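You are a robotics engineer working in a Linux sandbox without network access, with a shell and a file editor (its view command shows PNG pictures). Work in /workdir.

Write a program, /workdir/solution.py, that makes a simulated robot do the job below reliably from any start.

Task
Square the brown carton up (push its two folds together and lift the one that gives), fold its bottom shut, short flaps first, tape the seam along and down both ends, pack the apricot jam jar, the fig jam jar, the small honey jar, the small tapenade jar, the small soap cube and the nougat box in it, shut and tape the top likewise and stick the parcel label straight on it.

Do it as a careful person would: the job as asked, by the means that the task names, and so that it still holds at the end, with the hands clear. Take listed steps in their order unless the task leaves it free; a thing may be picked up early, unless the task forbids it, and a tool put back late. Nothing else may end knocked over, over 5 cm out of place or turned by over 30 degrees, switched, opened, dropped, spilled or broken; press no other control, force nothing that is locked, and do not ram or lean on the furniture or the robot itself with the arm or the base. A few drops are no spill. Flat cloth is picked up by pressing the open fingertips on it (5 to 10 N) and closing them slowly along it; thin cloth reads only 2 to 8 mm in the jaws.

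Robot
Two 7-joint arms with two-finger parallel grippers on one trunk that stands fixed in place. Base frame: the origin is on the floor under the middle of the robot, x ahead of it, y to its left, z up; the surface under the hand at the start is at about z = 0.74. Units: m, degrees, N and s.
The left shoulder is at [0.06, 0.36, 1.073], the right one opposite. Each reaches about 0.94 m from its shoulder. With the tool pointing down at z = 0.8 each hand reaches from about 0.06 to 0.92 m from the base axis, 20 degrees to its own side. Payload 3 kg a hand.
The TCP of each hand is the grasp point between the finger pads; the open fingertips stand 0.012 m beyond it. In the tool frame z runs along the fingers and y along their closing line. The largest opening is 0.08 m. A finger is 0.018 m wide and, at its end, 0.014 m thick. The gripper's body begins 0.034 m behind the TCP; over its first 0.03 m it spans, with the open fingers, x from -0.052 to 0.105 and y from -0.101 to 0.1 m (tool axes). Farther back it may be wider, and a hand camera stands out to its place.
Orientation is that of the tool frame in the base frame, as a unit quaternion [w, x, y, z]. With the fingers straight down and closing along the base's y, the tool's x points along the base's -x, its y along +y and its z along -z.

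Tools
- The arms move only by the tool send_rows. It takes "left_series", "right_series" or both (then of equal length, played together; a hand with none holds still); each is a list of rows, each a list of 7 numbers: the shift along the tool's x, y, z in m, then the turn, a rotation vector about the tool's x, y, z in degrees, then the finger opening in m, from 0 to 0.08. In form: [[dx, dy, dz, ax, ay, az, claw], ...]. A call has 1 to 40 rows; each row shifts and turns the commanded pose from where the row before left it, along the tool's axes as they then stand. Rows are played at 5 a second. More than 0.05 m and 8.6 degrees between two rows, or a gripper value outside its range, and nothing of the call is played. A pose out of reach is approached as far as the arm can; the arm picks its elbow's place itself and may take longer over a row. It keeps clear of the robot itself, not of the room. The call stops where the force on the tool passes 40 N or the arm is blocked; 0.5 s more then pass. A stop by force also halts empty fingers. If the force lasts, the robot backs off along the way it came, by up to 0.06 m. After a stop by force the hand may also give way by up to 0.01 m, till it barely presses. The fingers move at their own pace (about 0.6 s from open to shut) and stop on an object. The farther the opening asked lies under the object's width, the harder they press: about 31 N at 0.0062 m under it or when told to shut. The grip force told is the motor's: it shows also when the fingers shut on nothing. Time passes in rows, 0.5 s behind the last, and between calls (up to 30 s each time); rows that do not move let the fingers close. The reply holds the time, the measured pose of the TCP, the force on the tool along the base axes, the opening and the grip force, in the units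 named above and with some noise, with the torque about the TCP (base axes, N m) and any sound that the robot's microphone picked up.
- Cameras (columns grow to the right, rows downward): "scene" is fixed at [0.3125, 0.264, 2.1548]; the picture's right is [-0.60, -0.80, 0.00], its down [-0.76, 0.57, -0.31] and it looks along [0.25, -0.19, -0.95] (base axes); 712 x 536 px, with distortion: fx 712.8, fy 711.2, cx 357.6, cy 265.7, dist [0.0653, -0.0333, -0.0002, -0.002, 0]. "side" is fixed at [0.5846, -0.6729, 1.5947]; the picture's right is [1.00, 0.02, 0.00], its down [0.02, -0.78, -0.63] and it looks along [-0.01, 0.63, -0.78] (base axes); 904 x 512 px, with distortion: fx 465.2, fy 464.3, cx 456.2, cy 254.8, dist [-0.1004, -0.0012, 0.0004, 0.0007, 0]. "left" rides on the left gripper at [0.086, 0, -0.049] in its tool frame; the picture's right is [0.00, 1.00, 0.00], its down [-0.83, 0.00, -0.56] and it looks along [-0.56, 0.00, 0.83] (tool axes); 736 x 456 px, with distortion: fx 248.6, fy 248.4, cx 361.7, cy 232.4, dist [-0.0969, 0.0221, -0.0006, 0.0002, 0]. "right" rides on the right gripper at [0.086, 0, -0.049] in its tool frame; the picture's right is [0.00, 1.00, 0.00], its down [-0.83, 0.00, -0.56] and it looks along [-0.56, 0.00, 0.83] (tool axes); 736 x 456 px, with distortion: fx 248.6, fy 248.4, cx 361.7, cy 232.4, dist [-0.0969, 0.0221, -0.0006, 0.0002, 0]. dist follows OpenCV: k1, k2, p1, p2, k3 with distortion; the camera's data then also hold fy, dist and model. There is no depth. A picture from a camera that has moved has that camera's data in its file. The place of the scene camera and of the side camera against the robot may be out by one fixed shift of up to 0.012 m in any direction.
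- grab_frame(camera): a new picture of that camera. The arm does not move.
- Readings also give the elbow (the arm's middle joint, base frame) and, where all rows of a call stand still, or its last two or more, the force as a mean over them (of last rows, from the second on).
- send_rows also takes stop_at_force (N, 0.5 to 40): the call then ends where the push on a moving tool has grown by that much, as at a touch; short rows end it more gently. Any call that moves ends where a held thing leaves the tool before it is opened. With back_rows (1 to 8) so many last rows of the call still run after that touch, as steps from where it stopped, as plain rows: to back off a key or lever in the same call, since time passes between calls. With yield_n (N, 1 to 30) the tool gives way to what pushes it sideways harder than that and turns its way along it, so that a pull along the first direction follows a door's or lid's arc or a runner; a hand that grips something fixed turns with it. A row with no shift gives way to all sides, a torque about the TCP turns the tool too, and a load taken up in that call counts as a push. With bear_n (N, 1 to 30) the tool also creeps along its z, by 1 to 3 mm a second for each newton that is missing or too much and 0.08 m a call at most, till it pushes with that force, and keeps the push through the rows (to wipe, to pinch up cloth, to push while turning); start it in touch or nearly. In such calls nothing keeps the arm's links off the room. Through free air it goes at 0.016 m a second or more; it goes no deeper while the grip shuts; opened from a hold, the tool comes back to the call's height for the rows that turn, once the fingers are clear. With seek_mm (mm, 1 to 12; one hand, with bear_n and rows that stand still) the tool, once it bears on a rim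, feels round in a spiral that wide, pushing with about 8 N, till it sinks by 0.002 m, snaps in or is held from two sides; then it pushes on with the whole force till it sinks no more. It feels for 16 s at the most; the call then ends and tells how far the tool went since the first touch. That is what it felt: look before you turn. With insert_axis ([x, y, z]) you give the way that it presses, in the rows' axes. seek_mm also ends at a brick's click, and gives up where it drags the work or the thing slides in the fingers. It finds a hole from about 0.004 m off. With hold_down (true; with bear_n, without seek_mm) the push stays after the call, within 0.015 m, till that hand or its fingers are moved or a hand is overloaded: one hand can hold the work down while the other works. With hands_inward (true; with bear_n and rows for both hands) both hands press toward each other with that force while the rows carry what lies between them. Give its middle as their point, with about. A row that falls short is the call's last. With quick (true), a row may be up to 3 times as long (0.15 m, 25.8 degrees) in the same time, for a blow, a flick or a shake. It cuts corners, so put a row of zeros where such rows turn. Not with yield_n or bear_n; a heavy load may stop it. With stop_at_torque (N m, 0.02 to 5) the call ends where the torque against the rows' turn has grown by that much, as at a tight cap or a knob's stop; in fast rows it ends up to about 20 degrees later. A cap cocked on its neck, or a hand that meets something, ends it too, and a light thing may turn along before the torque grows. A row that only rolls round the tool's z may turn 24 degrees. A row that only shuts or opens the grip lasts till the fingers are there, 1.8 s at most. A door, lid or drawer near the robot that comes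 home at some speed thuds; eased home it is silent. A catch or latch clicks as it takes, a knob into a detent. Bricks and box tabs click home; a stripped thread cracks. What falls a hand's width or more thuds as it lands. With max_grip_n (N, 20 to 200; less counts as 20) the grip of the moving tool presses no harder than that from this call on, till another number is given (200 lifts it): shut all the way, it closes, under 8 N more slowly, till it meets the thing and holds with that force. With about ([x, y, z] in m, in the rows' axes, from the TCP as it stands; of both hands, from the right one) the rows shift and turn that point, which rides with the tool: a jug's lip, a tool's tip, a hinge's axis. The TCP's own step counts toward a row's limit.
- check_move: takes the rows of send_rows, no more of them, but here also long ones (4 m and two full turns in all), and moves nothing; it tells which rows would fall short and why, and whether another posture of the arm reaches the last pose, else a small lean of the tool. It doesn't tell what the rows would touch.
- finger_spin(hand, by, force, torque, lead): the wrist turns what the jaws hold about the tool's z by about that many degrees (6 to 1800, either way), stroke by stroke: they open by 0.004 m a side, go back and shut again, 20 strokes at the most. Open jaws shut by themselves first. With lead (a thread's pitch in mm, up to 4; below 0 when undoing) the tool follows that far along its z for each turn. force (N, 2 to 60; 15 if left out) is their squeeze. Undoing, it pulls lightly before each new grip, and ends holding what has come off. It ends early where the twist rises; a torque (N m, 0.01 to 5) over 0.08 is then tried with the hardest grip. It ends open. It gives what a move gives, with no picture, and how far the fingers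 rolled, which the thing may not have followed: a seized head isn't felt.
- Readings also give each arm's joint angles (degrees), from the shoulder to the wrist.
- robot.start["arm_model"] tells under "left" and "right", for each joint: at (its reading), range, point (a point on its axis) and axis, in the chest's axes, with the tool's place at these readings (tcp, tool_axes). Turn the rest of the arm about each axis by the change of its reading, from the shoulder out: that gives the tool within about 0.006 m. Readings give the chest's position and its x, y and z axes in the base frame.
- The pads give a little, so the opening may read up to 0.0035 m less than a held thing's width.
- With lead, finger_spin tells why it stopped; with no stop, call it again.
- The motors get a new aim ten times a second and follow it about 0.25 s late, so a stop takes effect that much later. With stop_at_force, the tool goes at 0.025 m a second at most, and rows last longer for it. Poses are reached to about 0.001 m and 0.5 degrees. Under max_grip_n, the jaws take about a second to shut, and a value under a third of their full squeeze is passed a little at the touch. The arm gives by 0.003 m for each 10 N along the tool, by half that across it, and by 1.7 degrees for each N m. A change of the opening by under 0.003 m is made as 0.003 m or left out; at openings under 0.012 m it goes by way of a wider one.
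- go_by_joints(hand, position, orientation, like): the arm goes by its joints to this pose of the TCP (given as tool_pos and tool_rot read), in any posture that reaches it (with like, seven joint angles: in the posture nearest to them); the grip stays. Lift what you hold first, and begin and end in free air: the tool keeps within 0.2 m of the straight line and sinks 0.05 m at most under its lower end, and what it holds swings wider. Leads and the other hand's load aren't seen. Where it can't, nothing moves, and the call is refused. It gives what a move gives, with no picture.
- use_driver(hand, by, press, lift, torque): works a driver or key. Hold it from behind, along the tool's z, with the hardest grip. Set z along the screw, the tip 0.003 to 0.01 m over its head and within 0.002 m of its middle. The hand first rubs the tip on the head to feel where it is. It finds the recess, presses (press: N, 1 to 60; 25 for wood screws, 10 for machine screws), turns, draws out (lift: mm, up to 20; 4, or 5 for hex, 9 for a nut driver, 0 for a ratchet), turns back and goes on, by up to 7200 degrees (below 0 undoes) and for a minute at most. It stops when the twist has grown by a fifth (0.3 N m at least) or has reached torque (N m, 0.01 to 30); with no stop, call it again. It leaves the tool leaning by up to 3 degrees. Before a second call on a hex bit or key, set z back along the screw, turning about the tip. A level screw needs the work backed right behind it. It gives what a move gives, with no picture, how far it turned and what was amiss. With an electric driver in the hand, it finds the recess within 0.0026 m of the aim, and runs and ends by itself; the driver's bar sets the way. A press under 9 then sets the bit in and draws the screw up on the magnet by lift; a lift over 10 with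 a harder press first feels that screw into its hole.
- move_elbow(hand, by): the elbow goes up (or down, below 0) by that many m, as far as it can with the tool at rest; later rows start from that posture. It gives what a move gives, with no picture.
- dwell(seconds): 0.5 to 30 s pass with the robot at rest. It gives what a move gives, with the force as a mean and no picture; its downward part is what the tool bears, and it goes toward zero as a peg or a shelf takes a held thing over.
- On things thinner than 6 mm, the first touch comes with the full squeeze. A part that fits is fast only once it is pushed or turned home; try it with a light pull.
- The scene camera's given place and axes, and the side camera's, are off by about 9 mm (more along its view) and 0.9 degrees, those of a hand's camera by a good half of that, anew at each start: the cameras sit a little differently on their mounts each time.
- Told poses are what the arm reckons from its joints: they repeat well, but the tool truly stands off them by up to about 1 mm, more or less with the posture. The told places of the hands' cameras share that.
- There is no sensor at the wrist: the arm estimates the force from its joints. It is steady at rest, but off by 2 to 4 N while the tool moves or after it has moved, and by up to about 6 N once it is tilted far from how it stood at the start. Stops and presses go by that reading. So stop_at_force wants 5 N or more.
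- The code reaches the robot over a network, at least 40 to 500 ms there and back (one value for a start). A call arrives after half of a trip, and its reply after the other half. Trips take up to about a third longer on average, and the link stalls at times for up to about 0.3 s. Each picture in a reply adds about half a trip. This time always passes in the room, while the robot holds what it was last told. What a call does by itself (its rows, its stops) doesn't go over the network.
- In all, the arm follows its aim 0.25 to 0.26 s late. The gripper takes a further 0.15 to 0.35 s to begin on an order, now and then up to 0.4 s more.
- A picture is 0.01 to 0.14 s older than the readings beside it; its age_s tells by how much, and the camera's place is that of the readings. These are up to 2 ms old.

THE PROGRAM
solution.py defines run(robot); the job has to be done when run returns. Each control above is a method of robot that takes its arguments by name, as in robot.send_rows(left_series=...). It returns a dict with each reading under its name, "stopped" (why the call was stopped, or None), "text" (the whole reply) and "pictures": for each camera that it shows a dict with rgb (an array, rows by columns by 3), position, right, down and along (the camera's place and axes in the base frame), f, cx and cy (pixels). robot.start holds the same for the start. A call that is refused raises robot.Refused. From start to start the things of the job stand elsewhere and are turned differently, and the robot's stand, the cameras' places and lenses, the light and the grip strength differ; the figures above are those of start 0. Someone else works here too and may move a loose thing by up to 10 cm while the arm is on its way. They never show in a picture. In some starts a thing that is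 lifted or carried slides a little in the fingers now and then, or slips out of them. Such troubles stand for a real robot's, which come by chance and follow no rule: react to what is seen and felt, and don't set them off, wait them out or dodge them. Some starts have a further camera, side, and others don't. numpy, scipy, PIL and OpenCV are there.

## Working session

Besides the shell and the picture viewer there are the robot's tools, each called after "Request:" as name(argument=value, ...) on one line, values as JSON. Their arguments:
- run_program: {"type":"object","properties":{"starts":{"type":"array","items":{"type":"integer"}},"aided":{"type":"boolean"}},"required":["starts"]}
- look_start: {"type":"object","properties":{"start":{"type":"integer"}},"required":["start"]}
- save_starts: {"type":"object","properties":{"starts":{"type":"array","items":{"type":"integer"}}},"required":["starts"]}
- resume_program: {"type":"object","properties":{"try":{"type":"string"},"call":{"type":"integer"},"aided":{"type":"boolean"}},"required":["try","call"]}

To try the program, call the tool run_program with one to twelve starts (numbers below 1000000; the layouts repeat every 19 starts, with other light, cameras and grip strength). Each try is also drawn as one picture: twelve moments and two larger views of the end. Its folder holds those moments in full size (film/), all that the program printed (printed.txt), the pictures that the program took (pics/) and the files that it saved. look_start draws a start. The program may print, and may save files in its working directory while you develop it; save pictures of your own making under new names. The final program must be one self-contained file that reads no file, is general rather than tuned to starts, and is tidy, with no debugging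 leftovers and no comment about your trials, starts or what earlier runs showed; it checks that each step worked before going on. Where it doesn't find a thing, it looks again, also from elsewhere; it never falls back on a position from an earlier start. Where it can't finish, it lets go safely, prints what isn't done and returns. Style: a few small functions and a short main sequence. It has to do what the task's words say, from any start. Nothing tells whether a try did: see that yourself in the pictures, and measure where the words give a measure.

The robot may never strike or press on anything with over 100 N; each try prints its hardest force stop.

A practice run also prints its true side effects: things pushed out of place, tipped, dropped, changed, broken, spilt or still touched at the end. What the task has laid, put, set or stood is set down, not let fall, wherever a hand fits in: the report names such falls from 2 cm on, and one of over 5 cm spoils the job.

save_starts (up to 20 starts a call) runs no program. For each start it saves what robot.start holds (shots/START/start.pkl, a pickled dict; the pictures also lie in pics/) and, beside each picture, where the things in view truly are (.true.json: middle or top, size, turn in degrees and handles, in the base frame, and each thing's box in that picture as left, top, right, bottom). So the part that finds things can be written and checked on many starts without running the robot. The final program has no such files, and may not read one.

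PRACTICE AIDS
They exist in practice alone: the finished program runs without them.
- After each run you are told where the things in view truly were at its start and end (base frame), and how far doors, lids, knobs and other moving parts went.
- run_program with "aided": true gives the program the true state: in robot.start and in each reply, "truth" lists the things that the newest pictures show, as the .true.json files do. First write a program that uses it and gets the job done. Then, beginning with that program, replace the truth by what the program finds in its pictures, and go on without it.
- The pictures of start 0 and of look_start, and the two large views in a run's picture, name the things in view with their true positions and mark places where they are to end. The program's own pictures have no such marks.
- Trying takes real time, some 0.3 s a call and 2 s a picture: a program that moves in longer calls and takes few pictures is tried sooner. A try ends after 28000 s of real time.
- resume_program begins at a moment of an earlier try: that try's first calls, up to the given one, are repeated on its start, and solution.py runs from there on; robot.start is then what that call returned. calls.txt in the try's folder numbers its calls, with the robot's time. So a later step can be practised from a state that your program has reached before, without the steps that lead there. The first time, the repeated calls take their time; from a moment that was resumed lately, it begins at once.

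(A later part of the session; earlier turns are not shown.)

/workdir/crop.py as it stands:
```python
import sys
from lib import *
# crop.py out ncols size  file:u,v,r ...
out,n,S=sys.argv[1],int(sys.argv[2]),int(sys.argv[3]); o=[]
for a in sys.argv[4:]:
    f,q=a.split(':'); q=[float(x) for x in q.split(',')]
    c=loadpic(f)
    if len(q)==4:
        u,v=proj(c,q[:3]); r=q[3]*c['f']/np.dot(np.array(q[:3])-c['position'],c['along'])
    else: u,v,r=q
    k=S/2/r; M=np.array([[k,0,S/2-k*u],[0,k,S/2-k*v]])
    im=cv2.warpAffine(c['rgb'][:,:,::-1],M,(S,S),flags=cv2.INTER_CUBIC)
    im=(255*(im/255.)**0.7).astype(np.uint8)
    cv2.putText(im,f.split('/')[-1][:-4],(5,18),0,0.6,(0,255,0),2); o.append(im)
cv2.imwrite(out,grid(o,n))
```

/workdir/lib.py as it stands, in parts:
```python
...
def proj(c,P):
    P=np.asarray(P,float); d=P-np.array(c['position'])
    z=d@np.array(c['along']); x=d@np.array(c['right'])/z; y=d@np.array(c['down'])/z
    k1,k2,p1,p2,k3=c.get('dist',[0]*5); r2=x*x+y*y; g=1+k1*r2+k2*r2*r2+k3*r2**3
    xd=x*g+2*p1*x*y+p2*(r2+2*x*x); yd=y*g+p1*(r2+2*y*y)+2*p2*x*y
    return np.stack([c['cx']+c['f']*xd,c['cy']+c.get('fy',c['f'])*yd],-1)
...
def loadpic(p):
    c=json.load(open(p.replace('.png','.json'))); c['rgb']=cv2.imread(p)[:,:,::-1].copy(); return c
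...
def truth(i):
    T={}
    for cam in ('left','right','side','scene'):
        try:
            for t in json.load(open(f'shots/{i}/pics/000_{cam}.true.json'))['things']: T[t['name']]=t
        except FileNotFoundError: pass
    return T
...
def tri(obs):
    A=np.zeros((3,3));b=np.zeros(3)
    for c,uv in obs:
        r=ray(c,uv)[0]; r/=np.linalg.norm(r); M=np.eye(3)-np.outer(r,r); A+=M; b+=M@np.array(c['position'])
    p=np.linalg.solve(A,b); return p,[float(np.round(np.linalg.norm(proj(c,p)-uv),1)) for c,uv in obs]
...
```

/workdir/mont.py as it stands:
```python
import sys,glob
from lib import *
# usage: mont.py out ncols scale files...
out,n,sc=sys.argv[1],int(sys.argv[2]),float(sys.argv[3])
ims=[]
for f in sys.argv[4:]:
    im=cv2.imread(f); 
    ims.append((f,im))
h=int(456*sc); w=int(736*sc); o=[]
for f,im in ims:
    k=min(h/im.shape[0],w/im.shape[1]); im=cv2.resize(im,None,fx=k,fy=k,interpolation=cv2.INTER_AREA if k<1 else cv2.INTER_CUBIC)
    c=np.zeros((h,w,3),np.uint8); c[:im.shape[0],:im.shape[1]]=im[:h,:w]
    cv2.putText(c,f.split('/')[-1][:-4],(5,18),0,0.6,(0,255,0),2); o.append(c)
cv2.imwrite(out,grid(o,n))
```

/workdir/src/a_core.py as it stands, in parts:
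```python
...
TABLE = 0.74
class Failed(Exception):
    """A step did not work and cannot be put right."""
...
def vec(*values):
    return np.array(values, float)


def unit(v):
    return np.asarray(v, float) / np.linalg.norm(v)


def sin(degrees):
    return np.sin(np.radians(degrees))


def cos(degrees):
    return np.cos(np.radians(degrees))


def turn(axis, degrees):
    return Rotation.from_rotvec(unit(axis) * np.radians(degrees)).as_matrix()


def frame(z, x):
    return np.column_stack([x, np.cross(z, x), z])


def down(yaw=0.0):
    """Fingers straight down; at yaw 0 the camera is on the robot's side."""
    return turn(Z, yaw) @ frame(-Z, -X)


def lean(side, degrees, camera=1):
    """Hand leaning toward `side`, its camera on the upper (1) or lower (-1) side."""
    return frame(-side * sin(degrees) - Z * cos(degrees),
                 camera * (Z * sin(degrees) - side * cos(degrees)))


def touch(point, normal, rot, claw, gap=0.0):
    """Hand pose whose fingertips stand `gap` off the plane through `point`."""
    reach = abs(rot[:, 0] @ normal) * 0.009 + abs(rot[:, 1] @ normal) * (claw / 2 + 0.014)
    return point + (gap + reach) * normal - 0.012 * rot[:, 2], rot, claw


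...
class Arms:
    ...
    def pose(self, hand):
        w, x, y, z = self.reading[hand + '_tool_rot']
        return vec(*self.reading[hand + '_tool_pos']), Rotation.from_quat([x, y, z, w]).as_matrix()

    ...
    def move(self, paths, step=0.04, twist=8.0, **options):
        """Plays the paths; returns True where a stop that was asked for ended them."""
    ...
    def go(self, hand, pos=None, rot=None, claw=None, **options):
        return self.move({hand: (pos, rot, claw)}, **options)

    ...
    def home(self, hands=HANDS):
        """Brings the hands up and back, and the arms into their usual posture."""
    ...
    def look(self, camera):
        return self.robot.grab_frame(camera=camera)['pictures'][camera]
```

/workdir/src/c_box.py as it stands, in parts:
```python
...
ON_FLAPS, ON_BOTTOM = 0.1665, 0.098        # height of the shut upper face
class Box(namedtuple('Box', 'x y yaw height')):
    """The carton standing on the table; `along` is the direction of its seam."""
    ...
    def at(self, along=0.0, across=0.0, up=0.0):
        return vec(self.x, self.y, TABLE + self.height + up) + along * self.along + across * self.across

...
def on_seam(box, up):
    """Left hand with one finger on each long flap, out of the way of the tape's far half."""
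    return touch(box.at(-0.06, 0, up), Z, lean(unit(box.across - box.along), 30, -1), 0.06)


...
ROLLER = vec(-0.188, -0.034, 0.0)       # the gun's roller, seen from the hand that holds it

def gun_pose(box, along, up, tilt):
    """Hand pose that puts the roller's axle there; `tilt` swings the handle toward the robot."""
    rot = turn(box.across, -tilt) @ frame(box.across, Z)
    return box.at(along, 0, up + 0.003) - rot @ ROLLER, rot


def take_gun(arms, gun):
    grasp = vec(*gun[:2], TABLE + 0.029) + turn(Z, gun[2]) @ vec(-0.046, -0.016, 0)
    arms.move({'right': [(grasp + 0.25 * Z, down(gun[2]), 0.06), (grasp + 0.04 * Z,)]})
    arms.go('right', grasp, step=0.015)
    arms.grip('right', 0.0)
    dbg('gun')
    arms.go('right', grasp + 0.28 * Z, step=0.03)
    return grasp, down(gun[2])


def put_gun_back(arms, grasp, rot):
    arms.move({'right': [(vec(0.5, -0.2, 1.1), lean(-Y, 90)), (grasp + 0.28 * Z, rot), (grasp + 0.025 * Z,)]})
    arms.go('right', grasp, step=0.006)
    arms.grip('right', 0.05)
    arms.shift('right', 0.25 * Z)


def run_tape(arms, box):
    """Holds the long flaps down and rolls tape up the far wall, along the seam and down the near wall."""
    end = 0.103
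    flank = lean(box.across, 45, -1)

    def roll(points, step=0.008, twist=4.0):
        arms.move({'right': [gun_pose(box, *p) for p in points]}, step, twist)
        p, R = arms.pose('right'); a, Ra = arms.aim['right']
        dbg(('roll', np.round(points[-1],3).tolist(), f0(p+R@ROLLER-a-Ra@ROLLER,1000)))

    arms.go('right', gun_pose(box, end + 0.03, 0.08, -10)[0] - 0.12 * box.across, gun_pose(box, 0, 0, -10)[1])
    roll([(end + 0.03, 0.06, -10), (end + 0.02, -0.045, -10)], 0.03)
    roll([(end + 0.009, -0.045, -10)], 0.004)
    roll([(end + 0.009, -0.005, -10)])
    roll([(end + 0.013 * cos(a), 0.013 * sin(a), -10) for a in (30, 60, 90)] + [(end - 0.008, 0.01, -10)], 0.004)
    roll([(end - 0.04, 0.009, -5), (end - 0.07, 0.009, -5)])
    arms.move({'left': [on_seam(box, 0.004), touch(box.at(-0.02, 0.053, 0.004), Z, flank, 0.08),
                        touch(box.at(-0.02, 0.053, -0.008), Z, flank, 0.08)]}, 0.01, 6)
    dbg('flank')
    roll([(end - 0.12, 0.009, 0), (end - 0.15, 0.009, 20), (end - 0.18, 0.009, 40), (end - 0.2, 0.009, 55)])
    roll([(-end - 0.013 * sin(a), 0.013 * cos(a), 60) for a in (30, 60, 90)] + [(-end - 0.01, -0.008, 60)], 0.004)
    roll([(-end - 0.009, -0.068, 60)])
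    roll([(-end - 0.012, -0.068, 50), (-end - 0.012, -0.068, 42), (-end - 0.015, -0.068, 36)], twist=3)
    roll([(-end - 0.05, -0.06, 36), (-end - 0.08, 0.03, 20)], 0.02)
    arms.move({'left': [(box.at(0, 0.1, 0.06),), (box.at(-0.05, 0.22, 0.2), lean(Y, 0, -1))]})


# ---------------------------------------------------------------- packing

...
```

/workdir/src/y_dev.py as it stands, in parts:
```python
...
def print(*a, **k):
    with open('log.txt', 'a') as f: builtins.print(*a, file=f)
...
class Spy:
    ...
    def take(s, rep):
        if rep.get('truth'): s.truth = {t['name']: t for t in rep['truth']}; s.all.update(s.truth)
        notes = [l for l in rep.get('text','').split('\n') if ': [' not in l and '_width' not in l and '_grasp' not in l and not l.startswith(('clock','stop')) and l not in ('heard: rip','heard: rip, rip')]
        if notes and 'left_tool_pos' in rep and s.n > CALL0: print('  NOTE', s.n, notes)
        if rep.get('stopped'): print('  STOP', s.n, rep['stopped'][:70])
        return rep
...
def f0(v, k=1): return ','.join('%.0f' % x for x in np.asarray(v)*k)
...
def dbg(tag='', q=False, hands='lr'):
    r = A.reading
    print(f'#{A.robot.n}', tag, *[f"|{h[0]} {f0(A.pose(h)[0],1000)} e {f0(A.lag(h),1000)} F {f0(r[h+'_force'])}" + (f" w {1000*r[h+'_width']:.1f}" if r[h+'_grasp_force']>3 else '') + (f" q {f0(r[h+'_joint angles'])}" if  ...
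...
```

View /workdir/v/a.png

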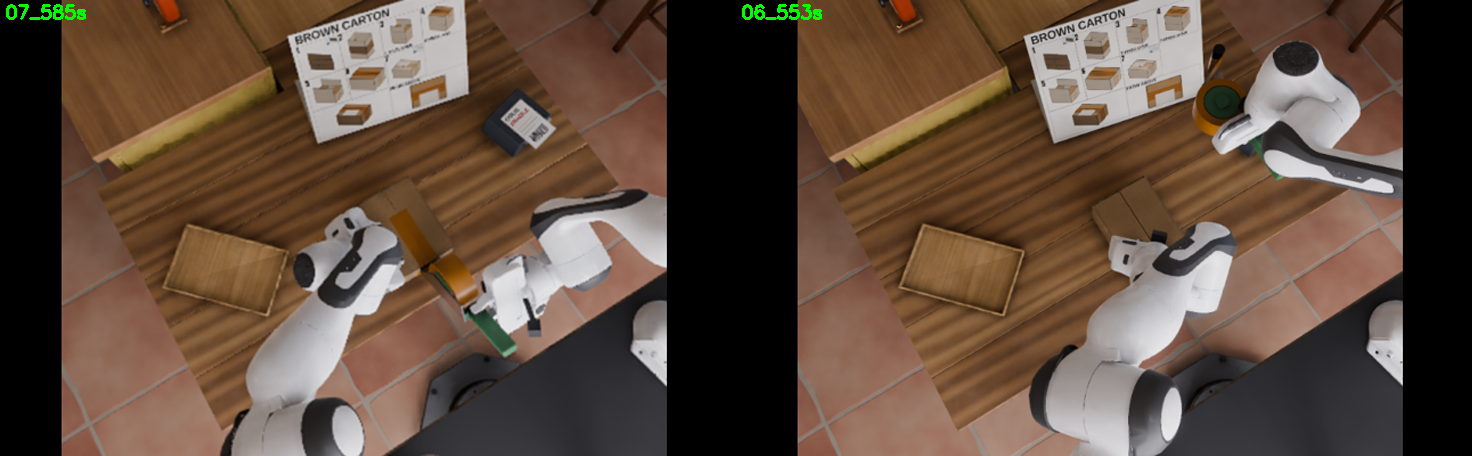

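```bash
cd /workdir; sed -i "s/ and l not in ('heard: rip','heard: rip, rip')//" src/y_dev.py; cat > e.py <<'E'
CALL0=289
def experiment(a):
    box=Box(0.573,0.041,0,ON_BOTTOM); end=0.103
    a.aim['left']=on_seam(box,-0.007)[:2]; a.claw={'left':0.06,'right':0.0}
    flank = lean(box.across, 45, -1)
    def roll(points, step=0.008, twist=4.0, cam='side'):
        a.move({'right': [gun_pose(box, *p) for p in points]+[(),()]}, step, twist)
        p, R = a.pose('right'); aa, Ra = a.aim['right']
        dbg(('roll', np.round(points[-1],3).tolist(), f0(p+R@ROLLER-aa-Ra@ROLLER,1e4), f0(a.reading['right_torque'],100)),0,'r')
        if cam: a.look(cam)
    a.go('right', gun_pose(box, end + 0.03, 0.08, -10)[0] - 0.12 * box.across, gun_pose(box, 0, 0, -10)[1])
    roll([(end + 0.03, 0.06, -10), (end + 0.02, -0.045, -10)], 0.03)
    roll([(end + 0.009, -0.045, -10)], 0.004,cam=None)
    roll([(end + 0.006, -0.045, -10)], 0.004,cam=None)
    roll([(end + 0.006, -0.025, -10)],cam=None)
    roll([(end + 0.006, -0.005, -10)])
    roll([(end + 0.011 * cos(t), 0.009 * sin(t), -10) for t in (30, 60, 90)] + [(end - 0.008, 0.005, -10)], 0.004)
    roll([(end - 0.04, 0.005, -5)])
    roll([(end - 0.07, 0.005, -5)])
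    a.move({'left': [on_seam(box, 0.004), touch(box.at(-0.02, 0.053, 0.004), Z, flank, 0.08),
                        touch(box.at(-0.02, 0.053, -0.008), Z, flank, 0.08)]}, 0.01, 6)
    dbg('flank'); a.look('side')
    roll([(end - 0.12, 0.005, 0)],cam=None)
    roll([(end - 0.15, 0.005, 20), (end - 0.18, 0.005, 40), (end - 0.2, 0.005, 55)])
    roll([(-end - 0.011 * sin(t), 0.009 * cos(t), 60) for t in (30, 60, 90)] + [(-end - 0.008, -0.008, 60)], 0.004,cam=None)
    roll([(-end - 0.007, -0.03, 60)],cam=None)
    roll([(-end - 0.007, -0.055, 60)],cam='scene')
    for l in (54,48,42):
        roll([(-end - 0.010, -0.055, l)], twist=3,cam=None)
    roll([(-end - 0.015, -0.055, 36)], twist=3,cam=None)
    roll([(-end - 0.05, -0.05, 36), (-end - 0.08, 0.03, 20)], 0.02)
    a.move({'left': [(box.at(0, 0.1, 0.06),), (box.at(-0.05, 0.22, 0.2), lean(Y, 0, -1))]})
    a.move({'right': [(vec(0.5, -0.2, 1.1), lean(-Y, 90))]}); a.home(['left'])
    a.go('left',box.at(-0.2,0,0.1),down(0)); a.look('left'); a.look('side')
E
./B
```

```text
(no output)
```

Request:
resume_program(try="034_start13", call=289, aided=true)

```text
start 13: the program ran to its end; ended at 618 s after 36 calls; force stops 0; side effects: pc gun is still touched; picture: runs/035_start13/film.png
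truly, at the start (base frame, m): brown carton middle [0.579, 0.154, 0.741], turned -90.0 degrees; apricot jam jar middle [0.694, 0.478, 0.774], turned -47.0 degrees; brown carton inside top [0.537, 0.154, 0.813], turned -90.0 degrees; fig jam jar middle [0.75, 0.419, 0.774], turned -47.0 degrees; small honey jar middle [0.756, 0.537, 0.774], turned -47.0 degrees; small tapenade jar middle [0.812, 0.477, 0.774], turned -47.0 degrees; small soap cube middle [0.632, 0.42, 0.767], turned -47.0 degrees; nougat box middle [0.688, 0.36, 0.765], turned -47.0 degrees; parcel label middle [0.64, -0.364, 0.815], turned -76.0 degrees; brown carton back top flap middle [0.663, 0.015, 0.75], turned to 0.0 degrees (shut 90.0, open 0.0); brown carton back wall middle [0.58, 0.014, 0.75], turned to 178.0 degrees (shut 90.0, open 0.0); goods tray middle [0.722, 0.449, 0.748], turned -47.0 degrees; green tape gun middle [0.619, -0.202, 0.769], turned -2.0 degrees; brown carton back bottom flap middle [0.497, 0.013, 0.75], turned to 0.0 degrees (shut 90.0, open 0.0); brown carton front top flap middle [0.662, 0.155, 0.741], turned to 0.0 degrees (shut 90.0, open 0.0); brown carton left bottom flap middle [0.499, 0.183, 0.747], turned to 0.0 degrees (shut 90.0, open 0.0)
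truly, at the end (base frame, m): brown carton middle [0.584, 0.119, 0.789], turned 4.0 degrees; parcel label middle [0.64, -0.364, 0.815], turned -76.0 degrees; green tape gun middle [0.517, -0.199, 1.056], turned -69.0 degrees; brown carton left top flap middle [0.523, 0.042, 0.833], turned to 90.0 degrees (shut 90.0, open 0.0); brown carton left wall middle [0.488, 0.04, 0.789], turned to 89.7 degrees (shut 90.0, open 0.0); brown carton front top flap middle [0.586, 0.083, 0.836], turned to 90.3 degrees (shut 90.0, open 0.0); brown carton back top flap middle [0.592, 0.011, 0.836], turned to 90.3 degrees (shut 90.0, open 0.0); brown carton back wall middle [0.595, -0.024, 0.789], turned to 90.3 degrees (shut 90.0, open 0.0); brown carton right top flap middle [0.655, 0.052, 0.833], turned to 90.0 degrees (shut 90.0, open 0.0); brown carton right wall middle [0.691, 0.054, 0.789], turned to 89.7 degrees (shut 90.0, open 0.0); label feeder middle [0.665, -0.358, 0.777], turned -76.0 degrees
truly, parts that move: brown carton back top flap turns from 90 (shut) to 0 (open) degrees: 0 at the start, -27.8 to 90.4 on the way, 90.3 at the end; brown carton back wall turns from 90 (shut) to 0 (open) degrees: 178 at the start, 90.2 to 178 on the way, 90.3 at the end; brown carton back bottom flap turns from 90 (shut) to 0 (open) degrees: 0 at the start, 0 to 90 on the way, 90 at the end; brown carton front top flap turns from 90 (shut) to 0 (open) degrees: 0 at the start, -26.5 to 90.4 on the way, 90.3 at the end; brown carton left bottom flap turns from 90 (shut) to 0 (open) degrees: 0 at the start, 0 to 89.7 on the way, 89.7 at the end; brown carton left top flap turns from 90 (shut) to 0 (open) degrees: 57.8 at the start, 57.8 to 90.6 on the way, 90 at the end; brown carton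 left wall turns from 90 (shut) to 0 (open) degrees: 89.7 at the start, 89.7 to 89.8 on the way, 89.7 at the end; brown carton right top flap turns from 90 (shut) to 0 (open) degrees: 56.9 at the start, 56.9 to 90.5 on the way, 90 at the end
```

```bash
cd /workdir; ./L; P=runs/035_start13/pics; python crop.py v/b.png 4 380 $(for f in $P/*side.png; do echo $f:0.6,0.041,0.84,0.17; done | tail -10) $P/*scene.png:0.5,0.041,0.84,0.17 2>&1 | tail -1; ls $P/*.png
```

```text
runs/035_start13 09:45:10
#291 ('roll', [.123, -.045, -10.0], '32,-4,8', '-12,5,44') |r 764,40,976 e 2,-1,1 F 2,-1,-4 w 21.9 | th 90 BT:90 FB:90 FT:90 LB:90 LT:90 in 573,41,747 y0 t90
#293 ('roll', [.112, -.045, -10.0], '36,-4,10', '-21,6,45') |r 753,40,977 e 2,-1,1 F 3,-1,-3 w 21.9 | th 90 BT:90 FB:90 FT:90 LB:90 LT:90 in 573,41,747 y0 t90
#294 ('roll', [.109, -.045, -10.0], '50,-2,7', '-22,-24,60') |r 751,41,977 e 3,-0,2 F 5,-2,-4 w 21.9 | th 90 BT:90 FB:90 FT:90 LB:90 LT:90 in 573,41,747 y0 t90
#295 ('roll', [.109, -.025, -10.0], '49,-4,4', '-11,-17,27') |r 750,40,997 e 2,-1,1 F 3,-2,-6 w 21.9 | th 90 BT:90 FB:90 FT:90 LB:90 LT:90 in 573,41,747 y0 t90
#296 ('roll', [.109, -.005, -10.0], '48,-0,9', '-42,-18,25') |r 750,41,1017 e 2,-0,2 F 2,-1,-1 w 21.9 | th 90 BT:90 FB:90 FT:90 LB:90 LT:90 in 573,41,747 y0 t90
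 NOTE 298 ['heard: rip']
#298 ('roll', [.095, .005, -10.0], '50,1,33', '-29,-7,49') |r 736,41,1030 e 2,-0,4 F 5,-1,3 w 21.9 | th 90 BT:90 FB:90 FT:90 LB:90 LT:90 in 573,41,747 y0 t90
 NOTE 300 ['heard: rip']
#300 ('roll', [.063, .005, -5.0], '4,6,41', '12,46,34') |r 688,41,1034 e 1,0,4 F 2,-0,3 w 21.9 | th 90 BT:90 FB:90 FT:90 LB:90 LT:90 in 573,41,747 y0 t90
 NOTE 302 ['heard: rip']
#302 ('roll', [.033, .005, -5.0], '14,8,38', '-14,44,31') |r 657,41,1034 e 1,0,4 F 3,-0,6 w 21.9 | th 90 BT:90 FB:90 FT:90 LB:90 LT:90 in 573,41,747 y0 t90
#304 flank |l 552,102,852 e -1,0,7 F -4,2,20 |r 657,41,1034 e 1,0,4 F 1,0,5 w 21.9 | th 90 BT:90 FB:90 FT:90 LB:90 LT:90 RT:90 in 573,41,747 y0 t90
 NOTE 306 ['heard: rip, rip']
#306 ('roll', [-.017, .005, .0], '16,13,39', '-9,18,43') |r 590,42,1038 e 1,1,4 F 2,-1,6 w 21.9 | th 90 BT:90 FB:90 FT:90 LB:90 LT:90 RT:90 in 573,41,747 y0 t90
 NOTE 307 ['heard: rip, rip, rip, rip, rip']
#307 ('roll', [-.097, .005, 55.0], '43,5,23', '1,-24,35') |r 343,42,981 e 1,1,-1 F -0,-2,2 w 21.9 | th 90 BT:90 FB:90 FT:90 LB:90 LT:90 RT:90 in 573,41,747 y0 t90
#309 ('roll', [-.111, -.008, 60.0], '29,28,103', '-48,-76,28') |r 313,44,959 e -3,3,3 F -13,-2,16 w 21.9 | th 90 BT:90 FB:90 FT:90 LB:90 LT:90 RT:90 in 573,41,747 y0 t90
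#310 ('roll', [-.11, -.03, 60.0], '-11,65,115', '-41,-107,63') |r 309,44,937 e -8,3,3 F -23,-2,21 w 24.3 | th 90 BT:90 FB:90 FT:90 LB:90 LT:90 RT:90 in 581,43,747 y1 t90
#311 ('roll', [-.11, -.055, 60.0], '-14,70,116', '-2,-143,62') |r 308,44,912 e -9,3,2 F -24,-3,17 w 27.6 | th 90 BT:90 FB:90 FT:90 LB:90 LT:90 RT:90 in 589,47,747 y4 t90
#313 ('roll', [-.113, -.055, 54.0], '124,31,120', '-23,-183,42') |r 331,44,926 e 3,3,2 F 1,0,7 w 28.5 | th 90 BT:90 FB:90 FT:90 LT:90 RT:90 t90
 NOTE 314 ['heard: rip']
#314 ('roll', [-.113, -.055, 48.0], '144,31,127', '-37,-201,37') |r 346,43,940 e 3,2,3 F 1,-0,11 w 28.8 | th 90 BT:90 FB:90 FT:90 LT:90 RT:90 t90
#315 ('roll', [-.113, -.055, 42.0], '155,29,122', '-48,-196,24') |r 362,43,952 e 3,2,3 F -2,0,14 w 29.4 | th 90 BT:90 FB:90 FT:90 LT:90 RT:90 t90
#316 ('roll', [-.118, -.055, 36.0], '178,39,124', '-53,-222,31') |r 374,44,962 e 2,2,4 F -0,-0,17 w 30.3 | th 90 BT:90 FB:90 FT:90 LT:90 RT:90 t90
 NOTE 317 ['heard: rip, snap']
#317 ('roll', [-.183, .03, 20.0], '28,14,-8', '-43,14,57') |r 359,42,1058 e 1,1,-1 F 3,1,-3 w 21.9 | th 90 BT:90 FB:90 FT:90 LT:90 RT:90 t90
#322 posture left |l 450,280,1080 e 0,0,0 F -1,0,0 q -5,-28,16,144,8,63,5 |r 499,-199,1099 e -1,1,-1 F 1,1,-4 w 21.9 q -32,-4,24,141,86,96,41 | th 90 BT:90 FB:90 FT:90 LT:90 RT:90 t90
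FileNotFoundError: [Errno 2] No such file or directory: 'runs/035_start13/pics/*scene.json'
runs/035_start13/pics/353_side.png
runs/035_start13/pics/357_side.png
runs/035_start13/pics/362_side.png
runs/035_start13/pics/364_side.png
runs/035_start13/pics/366_side.png
runs/035_start13/pics/368_side.png
runs/035_start13/pics/370_side.png
runs/035_start13/pics/373_side.png
runs/035_start13/pics/378_scene.png
runs/035_start13/pics/384_side.png
runs/035_start13/pics/390_left.png
runs/035_start13/pics/391_side.png
```

```bash
cd /workdir; P=runs/035_start13/pics; python crop.py v/b.png 4 380 $(for f in 357 362 364 366 368 370 373 384 391; do echo $P/${f}_side.png:0.6,0.041,0.84,0.17; done) $P/378_scene.png:0.48,0.041,0.84,0.17 $P/390_left.png:360,280,130
```

```text
(no output)
```

View /workdir/v/b.png

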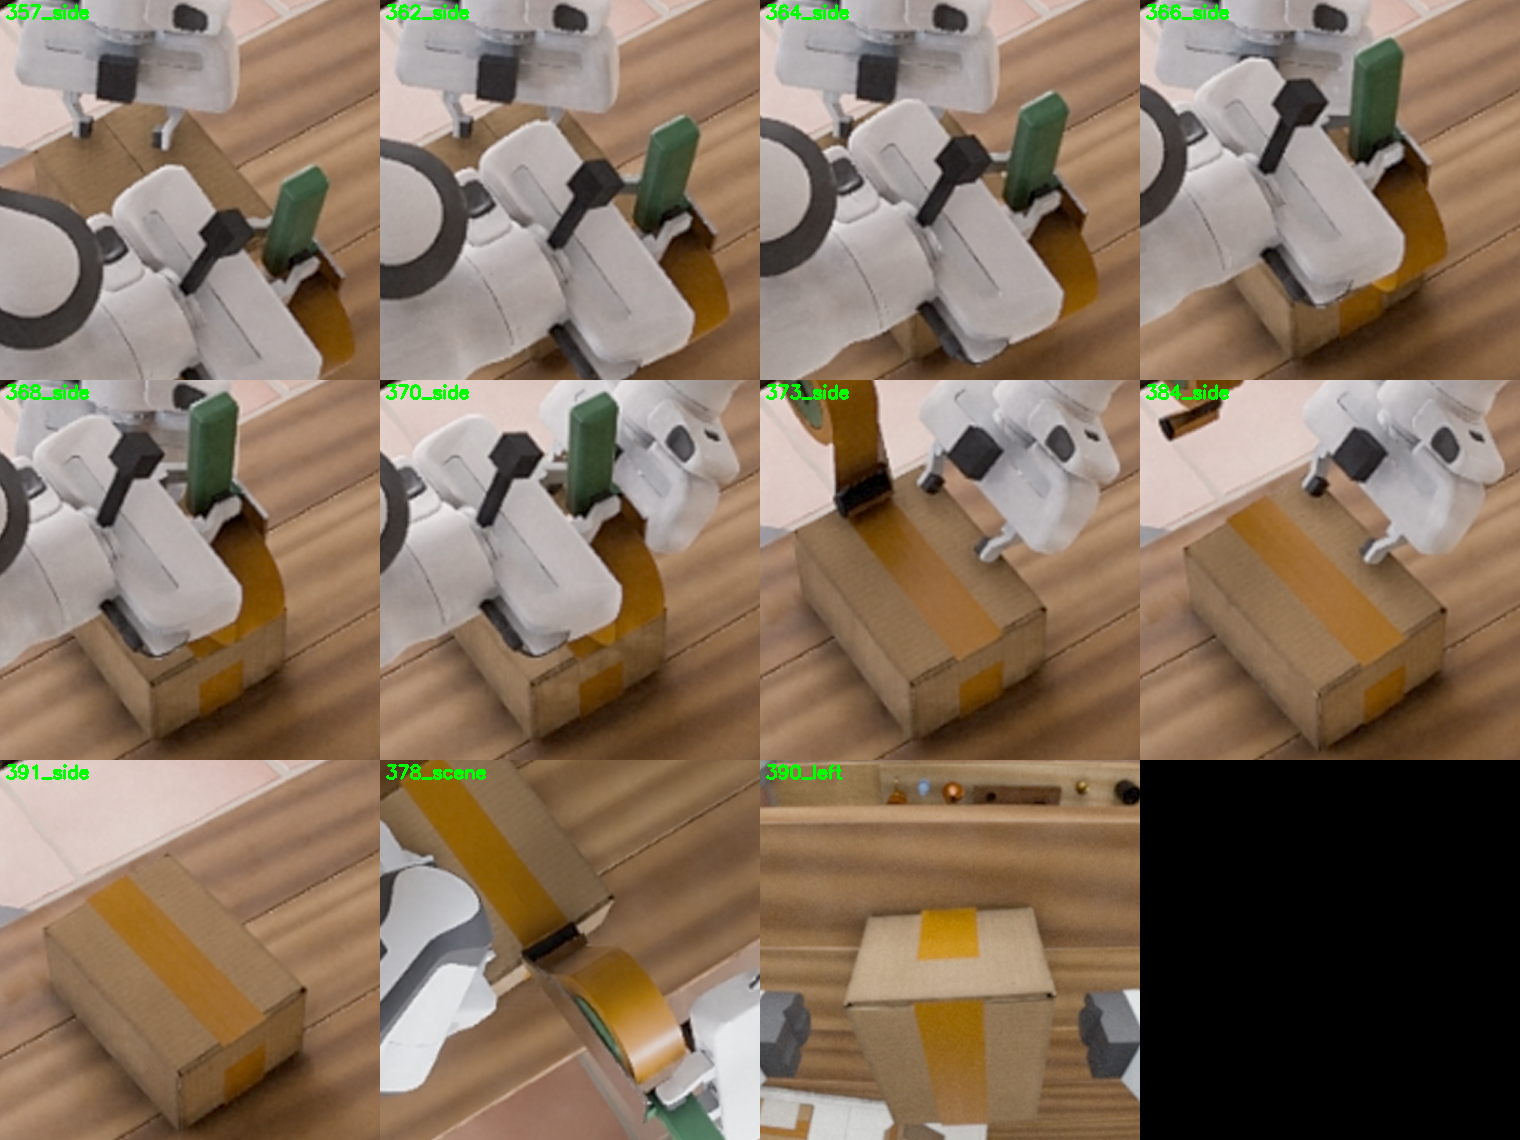

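```bash
cd /workdir; cat runs/021*/log.txt | cut -c1-180 | tail -22; python - <<'E'
import glob,json
for f in sorted(glob.glob('runs/0*/pics/*_right.json')+glob.glob('runs/0*/pics/*_left.json')):
    c=json.load(open(f)); p=c['position']
    if p[1]<-0.1 and p[2]<1.1: print(f,[round(x,3) for x in p],[round(x,2) for x in c['along']])
E
ls v
```

```text
[0.572  0.052  0.9065]
#131  |l 504,51,941 e 0,-1,-0 F 1,2,6 |r 766,-99,1127 e -0,1,-3 F 0,-0,-3 w 21.9 g 45 | th 90 BB:63 FB:66 LB:88 RB:88 [0.574, 0.124, 0.858] 178.0 90
#132 held |l 504,50,921 e 1,-2,9 F -3,1,30 |r 765,-99,1127 e -1,1,-2 F 0,-0,-4 w 21.9 g 45 | th 90 BB:90 FB:90 LB:90 RB:90 [0.574, 0.123, 0.858] 178.0 90
 roller 700,51,854 e -0,-1,-2 F 2,-0,-2 T -21,14,60 w 21.9 gun -48,17,-3 46,0,-2 
0.014 roller 688,52,854 e -1,0,-3 F 2,0,-3 T -21,19,50 w 21.9 gun -47,17,-2 46,0,-2 
0.01 roller 687,53,854 e 2,1,-2 F 3,1,-3 T -17,-33,27 w 21.9 gun -48,18,-3 46,-0,-3 
0.007 roller 686,52,853 e 4,0,-4 F 5,-1,-3 T -12,-67,34 w 21.9 gun -48,18,-3 45,-0,-2 
#137  |l 504,50,921 e 1,-2,9 F -1,0,31 |r 749,52,1033 e 1,0,-2 F 5,-1,-3 w 21.9 g 45 | th 90 BB:90 FB:90 LB:90 RB:90 [0.574, 0.123, 0.858] 178.0 90
NOTE ['heard: rip']
-0.04 roller 686,52,863 e 4,-0,-3 F 5,-1,-3 T -27,-65,27 w 21.9 gun -48,18,-3 45,-0,-2 
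NOTE ['heard: rip']
-0.02 roller 686,52,883 e 4,-0,-4 F 6,0,-5 T -21,-71,25 w 21.9 gun -48,18,-2 46,-0,-2 
NOTE ['heard: rip']
0 roller 686,52,903 e 4,-0,-3 F 5,-1,-4 T -5,-59,29 w 21.9 gun -48,18,-3 45,-0,-2 
NOTE ['heard: rip']
 roller 679,53,915 e 4,1,0 F 6,-1,3 T 0,-39,26 w 21.9 gun -47,17,-2 46,-0,-2 
0.02 roller 667,53,918 e 12,1,3 F 15,-1,11 T -13,-136,49 w 22.8 gun -47,20,-2 46,-3,-3 
0.05 roller 640,54,920 e 15,2,5 F 14,-1,17 T -6,-162,44 w 25.8 gun -42,27,-3 47,-10,-2 
0.09 roller 604,53,916 e 19,1,2 F 12,0,11 T 17,-223,26 w 30.6 gun -33,32,-2 46,-19,-2 
NOTE ['heard: rip']
0.12 roller 564,55,923 e 9,3,8 F 4,-0,20 T -24,-105,42 w 33.9 gun -32,36,-3 43,-23,-3 
#145  |l 504,50,921 e 0,-2,9 F 0,0,29 |r 622,54,1105 e 1,2,11 F 4,-0,20 w 33.9 g 45 | th 90 BB:90 FB:90 LB:90 RB:90 [0.574, 0.123, 0.858] 178.0 90
runs/002_start0/pics/003_right.json [0.6, -0.298, 1.02] [0.0, -0.0, -1.0]
runs/002_start0/pics/006_right.json [0.69, -0.329, 0.931] [0.01, -0.0, -1.0]
runs/002_start0/pics/008_right.json [0.62, -0.449, 1.001] [0.01, -0.0, -1.0]
runs/002_start0/pics/011_right.json [0.415, -0.42, 0.95] [0.56, 0.0, -0.83]
runs/002_start0/pics/014_right.json [0.602, -0.179, 1.011] [0.94, 0.0, -0.35]
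runs/002_start0/pics/018_right.json [0.68, -0.163, 0.91] [0.0, -0.56, -0.83]
runs/003_start0/pics/005_right.json [0.701, -0.291, 0.921] [0.09, -0.03, -1.0]
runs/003_start0/pics/010_right.json [0.702, -0.135, 0.875] [0.07, -0.56, -0.83]
runs/003_start0/pics/012_right.json [0.717, -0.112, 0.826] [0.05, -0.86, -0.51]
runs/003_start0/pics/017_right.json [0.705, -0.427, 0.905] [0.07, 0.56, -0.82]
runs/003_start0/pics/022_right.json [0.374, -0.391, 0.888] [0.63, 0.0, -0.78]
runs/003_start0/pics/024_right.json [0.37, -0.391, 0.778] [0.93, 0.0, -0.36]
runs/004_start13/pics/003_right.json [0.55, -0.139, 1.056] [0.0, 1.0, 0.01]
runs/004_start13/pics/006_right.json [0.55, -0.139, 1.056] [0.0, 1.0, 0.01]
runs/004_start13/pics/009_right.json [0.55, -0.139, 1.056] [0.0, 1.0, 0.01]
runs/012_start13/pics/003_right.json [0.487, -0.214, 0.818] [0.56, -0.01, -0.83]
runs/034_start13/pics/386_right.json [0.474, -0.364, 0.981] [0.56, 0.0, -0.83]
runs/034_start13/pics/388_right.json [0.421, -0.364, 0.89] [0.81, -0.0, -0.59]
a.png
b.png
m0.png
m12.png
m18.png
m6.png
```

```bash
cd /workdir; python - <<'E'
from lib import *
T=truth(0); g=T['green tape gun']; print(g)
ims=[]
for f,z in (('runs/003_start0/pics/005_right.png',0.793),('runs/003_start0/pics/005_right.png',0.745)):
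    c=loadpic(f); a=np.radians(g['yaw']); u=np.array([np.cos(a),np.sin(a),0]); v=np.array([-u[1],u[0],0])
    o=np.array([*g['centre'][:2],z])-0.046*u-0.016*v
    s=0.00025; us=np.arange(0.05,0.23,s); vs=np.arange(0.1,-0.075,-s)
    U,V=np.meshgrid(us,vs); uv=proj(c,o+U[...,None]*u+V[...,None]*v).astype(np.float32)
    im=cv2.remap(c['rgb'][:,:,::-1],uv[...,0],uv[...,1],cv2.INTER_CUBIC); im=(255*(im/255.)**0.6).astype(np.uint8)
    for x in np.arange(0.06,0.23,0.02):
        for y in np.arange(-0.06,0.1,0.02):
            cv2.circle(im,(int((x-0.05)/s),int((0.1-y)/s)),1,(255,255,0),-1)
        cv2.putText(im,'%.0f'%(x*1000),(int((x-0.05)/s)-10,12),0,0.4,(255,255,0))
    for y in np.arange(-0.06,0.1,0.02): cv2.putText(im,'%.0f'%(y*1000),(0,int((0.1-y)/s)),0,0.4,(255,255,0))
    ims.append(im)
cv2.imwrite('v/a.png',np.hstack(ims))
E
P=runs/003_start0/pics; python mont.py v/b.png 2 1.0 $P/005_right.png $P/010_right.png $P/012_right.png $P/017_right.png
```

```text
Traceback (most recent call last):
  File "<stdin>", line 2, in <module>
KeyError: 'green tape gun'
```

View /workdir/v/a.png

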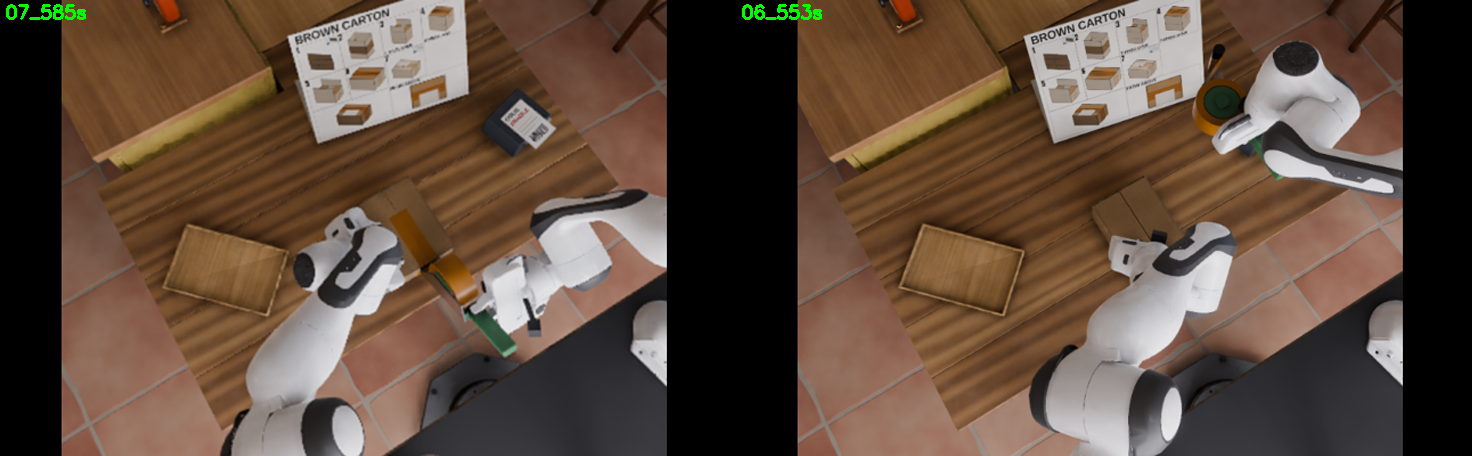

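View /workdir/v/b.png

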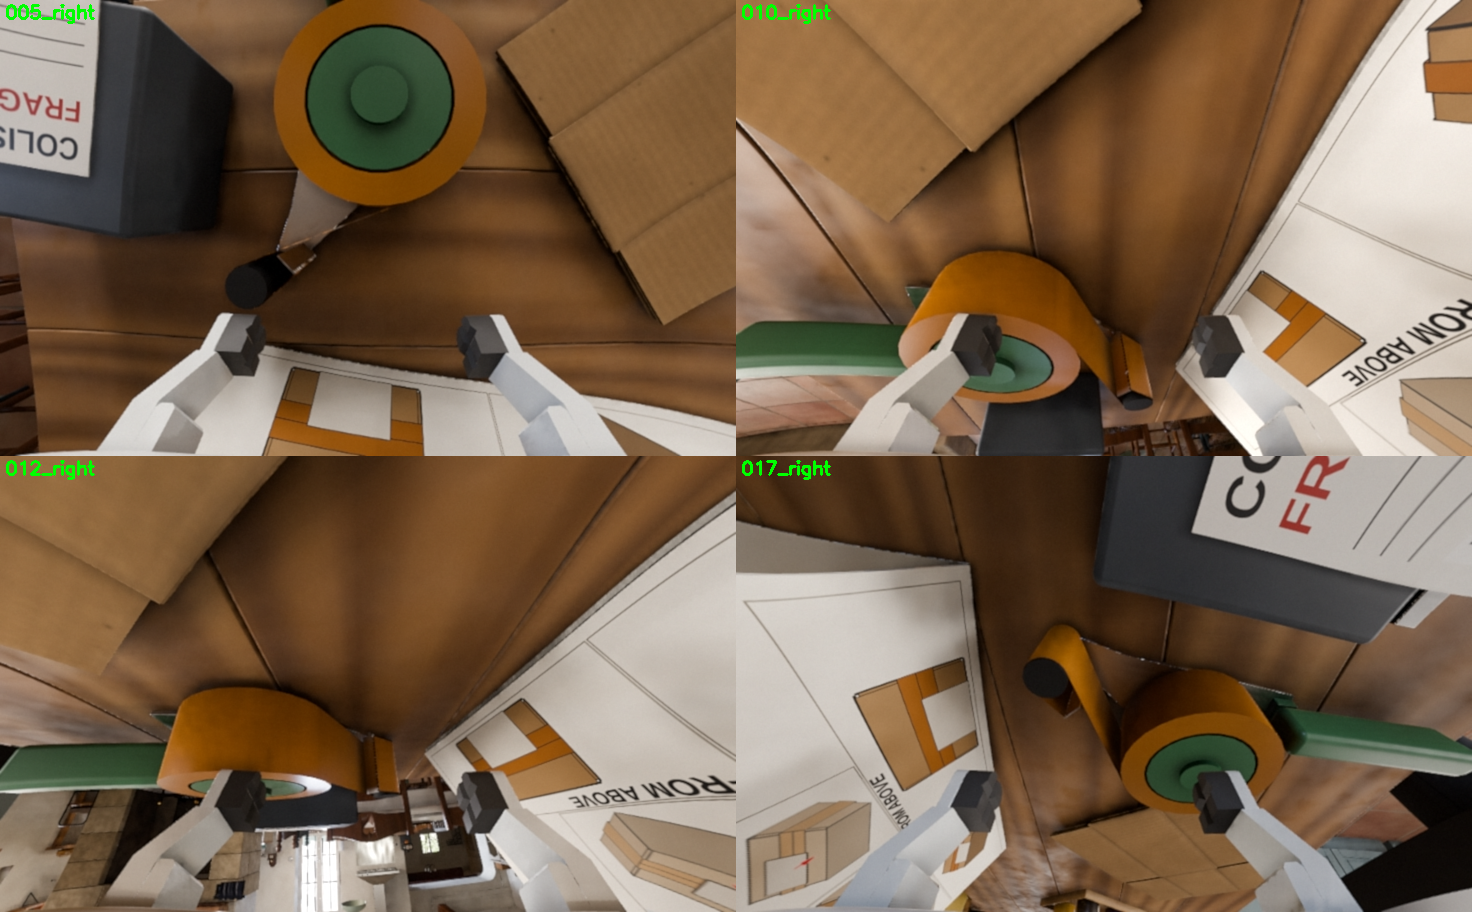

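```bash
cd /workdir; grep -h "tape gun" runs/003_start0/*.txt | head -2 | cut -c1-300; python - <<'E'
from lib import *
P='runs/003_start0/pics/'
c5,c10,c12,c17=[loadpic(P+n+'_right.png') for n in ('005','010','012','017')]
print('hub',tri([(c5,(380,95)),(c17,(1203-736,779-456))]))
print('roller top',tri([(c5,(248,286)),(c17,(1044-736,678-456)),(c10,(1137-736,402))]))
ims=[]
for z in (0.793,0.745):
    c=c5
    s=0.0002; us=np.arange(0.66,0.80,s); vs=np.arange(-0.22,-0.38,-s)
    U,V=np.meshgrid(us,vs); uv=proj(c,np.stack([U,V,U*0+z],-1)).astype(np.float32)
    im=cv2.remap(c['rgb'][:,:,::-1],uv[...,0],uv[...,1],cv2.INTER_CUBIC); im=(255*(im/255.)**0.55).astype(np.uint8)
    for x in np.arange(0.66,0.8,0.01):
        for y in np.arange(-0.38,-0.22,0.01):
            cv2.circle(im,(int((x-0.66)/s),int((-0.22-y)/s)),1,(255,255,0),-1)
        cv2.putText(im,'%.0f'%(x*1000),(int((x-0.66)/s)-10,12),0,0.4,(255,255,0))
    for y in np.arange(-0.38,-0.22,0.01): cv2.putText(im,'%.0f'%(y*1000),(0,int((-0.22-y)/s)),0,0.4,(255,255,0))
    ims.append(im)
cv2.imwrite('v/a.png',np.hstack(ims))
E
```

```text
hub (array([ 0.6438, -0.2858,  0.7997]), [3.3, 2.3])
roller top (array([ 0.7418, -0.3568,  0.7953]), [1.0, 1.3, 0.6])
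```

View /workdir/v/a.png

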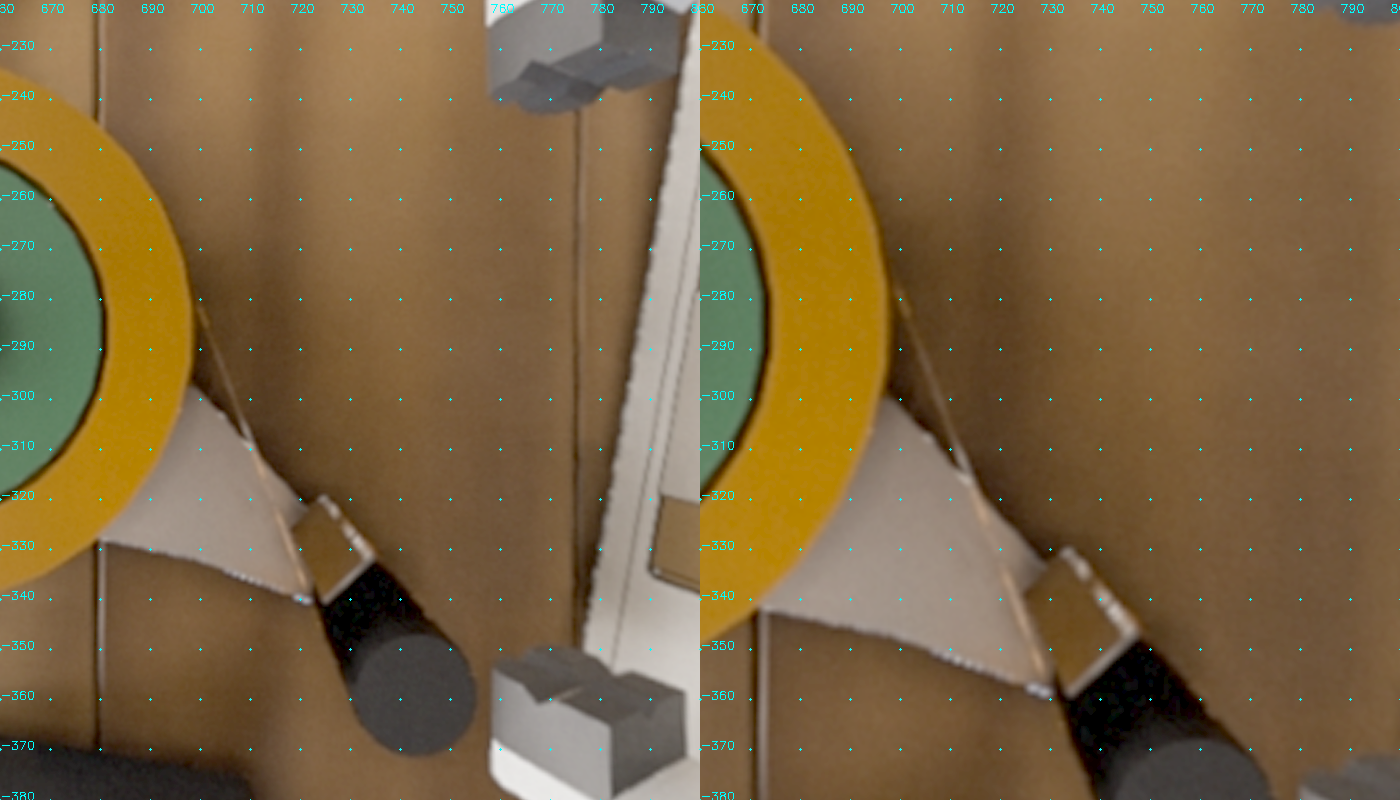

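```bash
cd /workdir; python - <<'E'
s=open('src/c_box.py').read()
i=s.index('def gun_pose'); j=s.index('def take_gun')
s=s[:i]+'''def gun_pose(box, along, up, tilt):
    """Hand pose that puts the roller's axle there; `tilt` swings the handle toward the robot."""
    rot = turn(box.across, -tilt) @ frame(box.across, Z)
    return box.at(along, 0, up) - rot @ ROLLER, rot


def roll(arms, box, points, step=0.008, twist=4.0):
    """Leads the roller through the points; returns how far it is then held back (along, up)."""
    arms.move({'right': [gun_pose(box, *p) for p in points]}, step, twist)
    (pos, rot), (aim, aim_rot) = arms.pose('right'), arms.aim['right']
    lag = pos - aim + (rot - aim_rot) @ ROLLER
    dbg(('roll', np.round(points[-1],4).tolist(), f0(lag,1e4), f0(arms.reading['right_torque'],100)),0,'r')
    return vec(lag @ box.along, lag[2], 0)


def press_roller(arms, box, point, give, free):
    """Moves the roller from `point` till the card holds it back by `give`; returns that aim."""
    for _ in range(5):
        miss = (roll(arms, box, [point], 0.004) - free - give) @ unit(give)
        point = point + miss * unit(give)
        if abs(miss) < 0.0012:
            return point
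    raise Failed('the tape gun finds no card to press on')


'''+s[j:]
i=s.index('def run_tape'); j=s.index('# ---------------------------------------------------------------- packing')
s=s[:i]+'''def run_tape(arms, box):
    """Rolls tape up the far wall, along the seam and down the near wall while the left hand holds the flaps."""
    end, tab, flank = 0.103, -0.042, lean(box.across, 45, -1)
    arms.go('right', gun_pose(box, end + 0.03, 0.08, -10)[0] - 0.12 * box.across, gun_pose(box, 0, 0, -10)[1])
    roll(arms, box, [(end + 0.03, 0.06, -10), (end + 0.028, tab, -10)], 0.03)
    free = roll(arms, box, [(end + 0.022, tab, -10)])
    far = press_roller(arms, box, vec(end + 0.007, tab, -10), vec(0.0055, 0, 0), free)[0]
    edge = far - 0.006
    roll(arms, box, [(far, -0.002, -10)])
    roll(arms, box, [(edge + 0.012 * cos(a), 0.014 * sin(a), -10) for a in (30, 60, 90)], 0.004)
    up = press_roller(arms, box, vec(edge - 0.008, 0.01, -10), vec(0, 0.003, 0), free)[1]
    roll(arms, box, [(end - 0.04, up, -5), (end - 0.07, up, -5)])
    arms.move({'left': [on_seam(box, 0.004), touch(box.at(-0.02, 0.053, 0.004), Z, flank, 0.08),
                        touch(box.at(-0.02, 0.053, -0.008), Z, flank, 0.08)]}, 0.01, 6)
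    dbg('flank')
    edge -= 2 * end
    roll(arms, box, [(-0.017, up, 0), (-0.047, up, 20), (-0.072, up - 0.001, 40), (edge + 0.01, up - 0.001, 55)])
    free = roll(arms, box, [(edge - 0.002, up + 0.002, 60), (edge - 0.013, 0.011, 60), (edge - 0.021, 0, 60), (edge - 0.021, -0.005, 60)], 0.004)
    near = press_roller(arms, box, vec(edge - 0.01, -0.005, 60), vec(-0.005, 0, 0), free)[0]
    roll(arms, box, [(near, tab, 60)])
    for t in (50,44,40,36): roll(arms, box, [(near - 0.002, tab, t)], twist=3)
    roll(arms, box, [(near - 0.04, tab, 36), (near - 0.07, 0.03, 20)], 0.02)
    arms.move({'left': [(box.at(0, 0.1, 0.06),), (box.at(-0.05, 0.22, 0.2), lean(Y, 0, -1))]})


'''+s[j:]
open('src/c_box.py','w').write(s)
E
cat > e.py <<'E'
CALL0=289
def experiment(a):
    box=Box(0.573,0.041,0,ON_BOTTOM)
    a.aim['left']=on_seam(box,-0.007)[:2]; a.claw={'left':0.06,'right':0.0}
    gun=(0.619,-0.202,-2.0); grasp = vec(*gun[:2], TABLE + 0.029) + turn(Z, gun[2]) @ vec(-0.046, -0.016, 0)
    a.aim['right']=(grasp+0.28*Z,down(-2))
    run_tape(a,box); put_gun_back(a,grasp,down(-2)); a.home()
    a.go('left',box.at(-0.2,0,0.1),down(0)); a.look('left'); a.look('side'); dbg()
E
./B
```

```text
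(no output)
```

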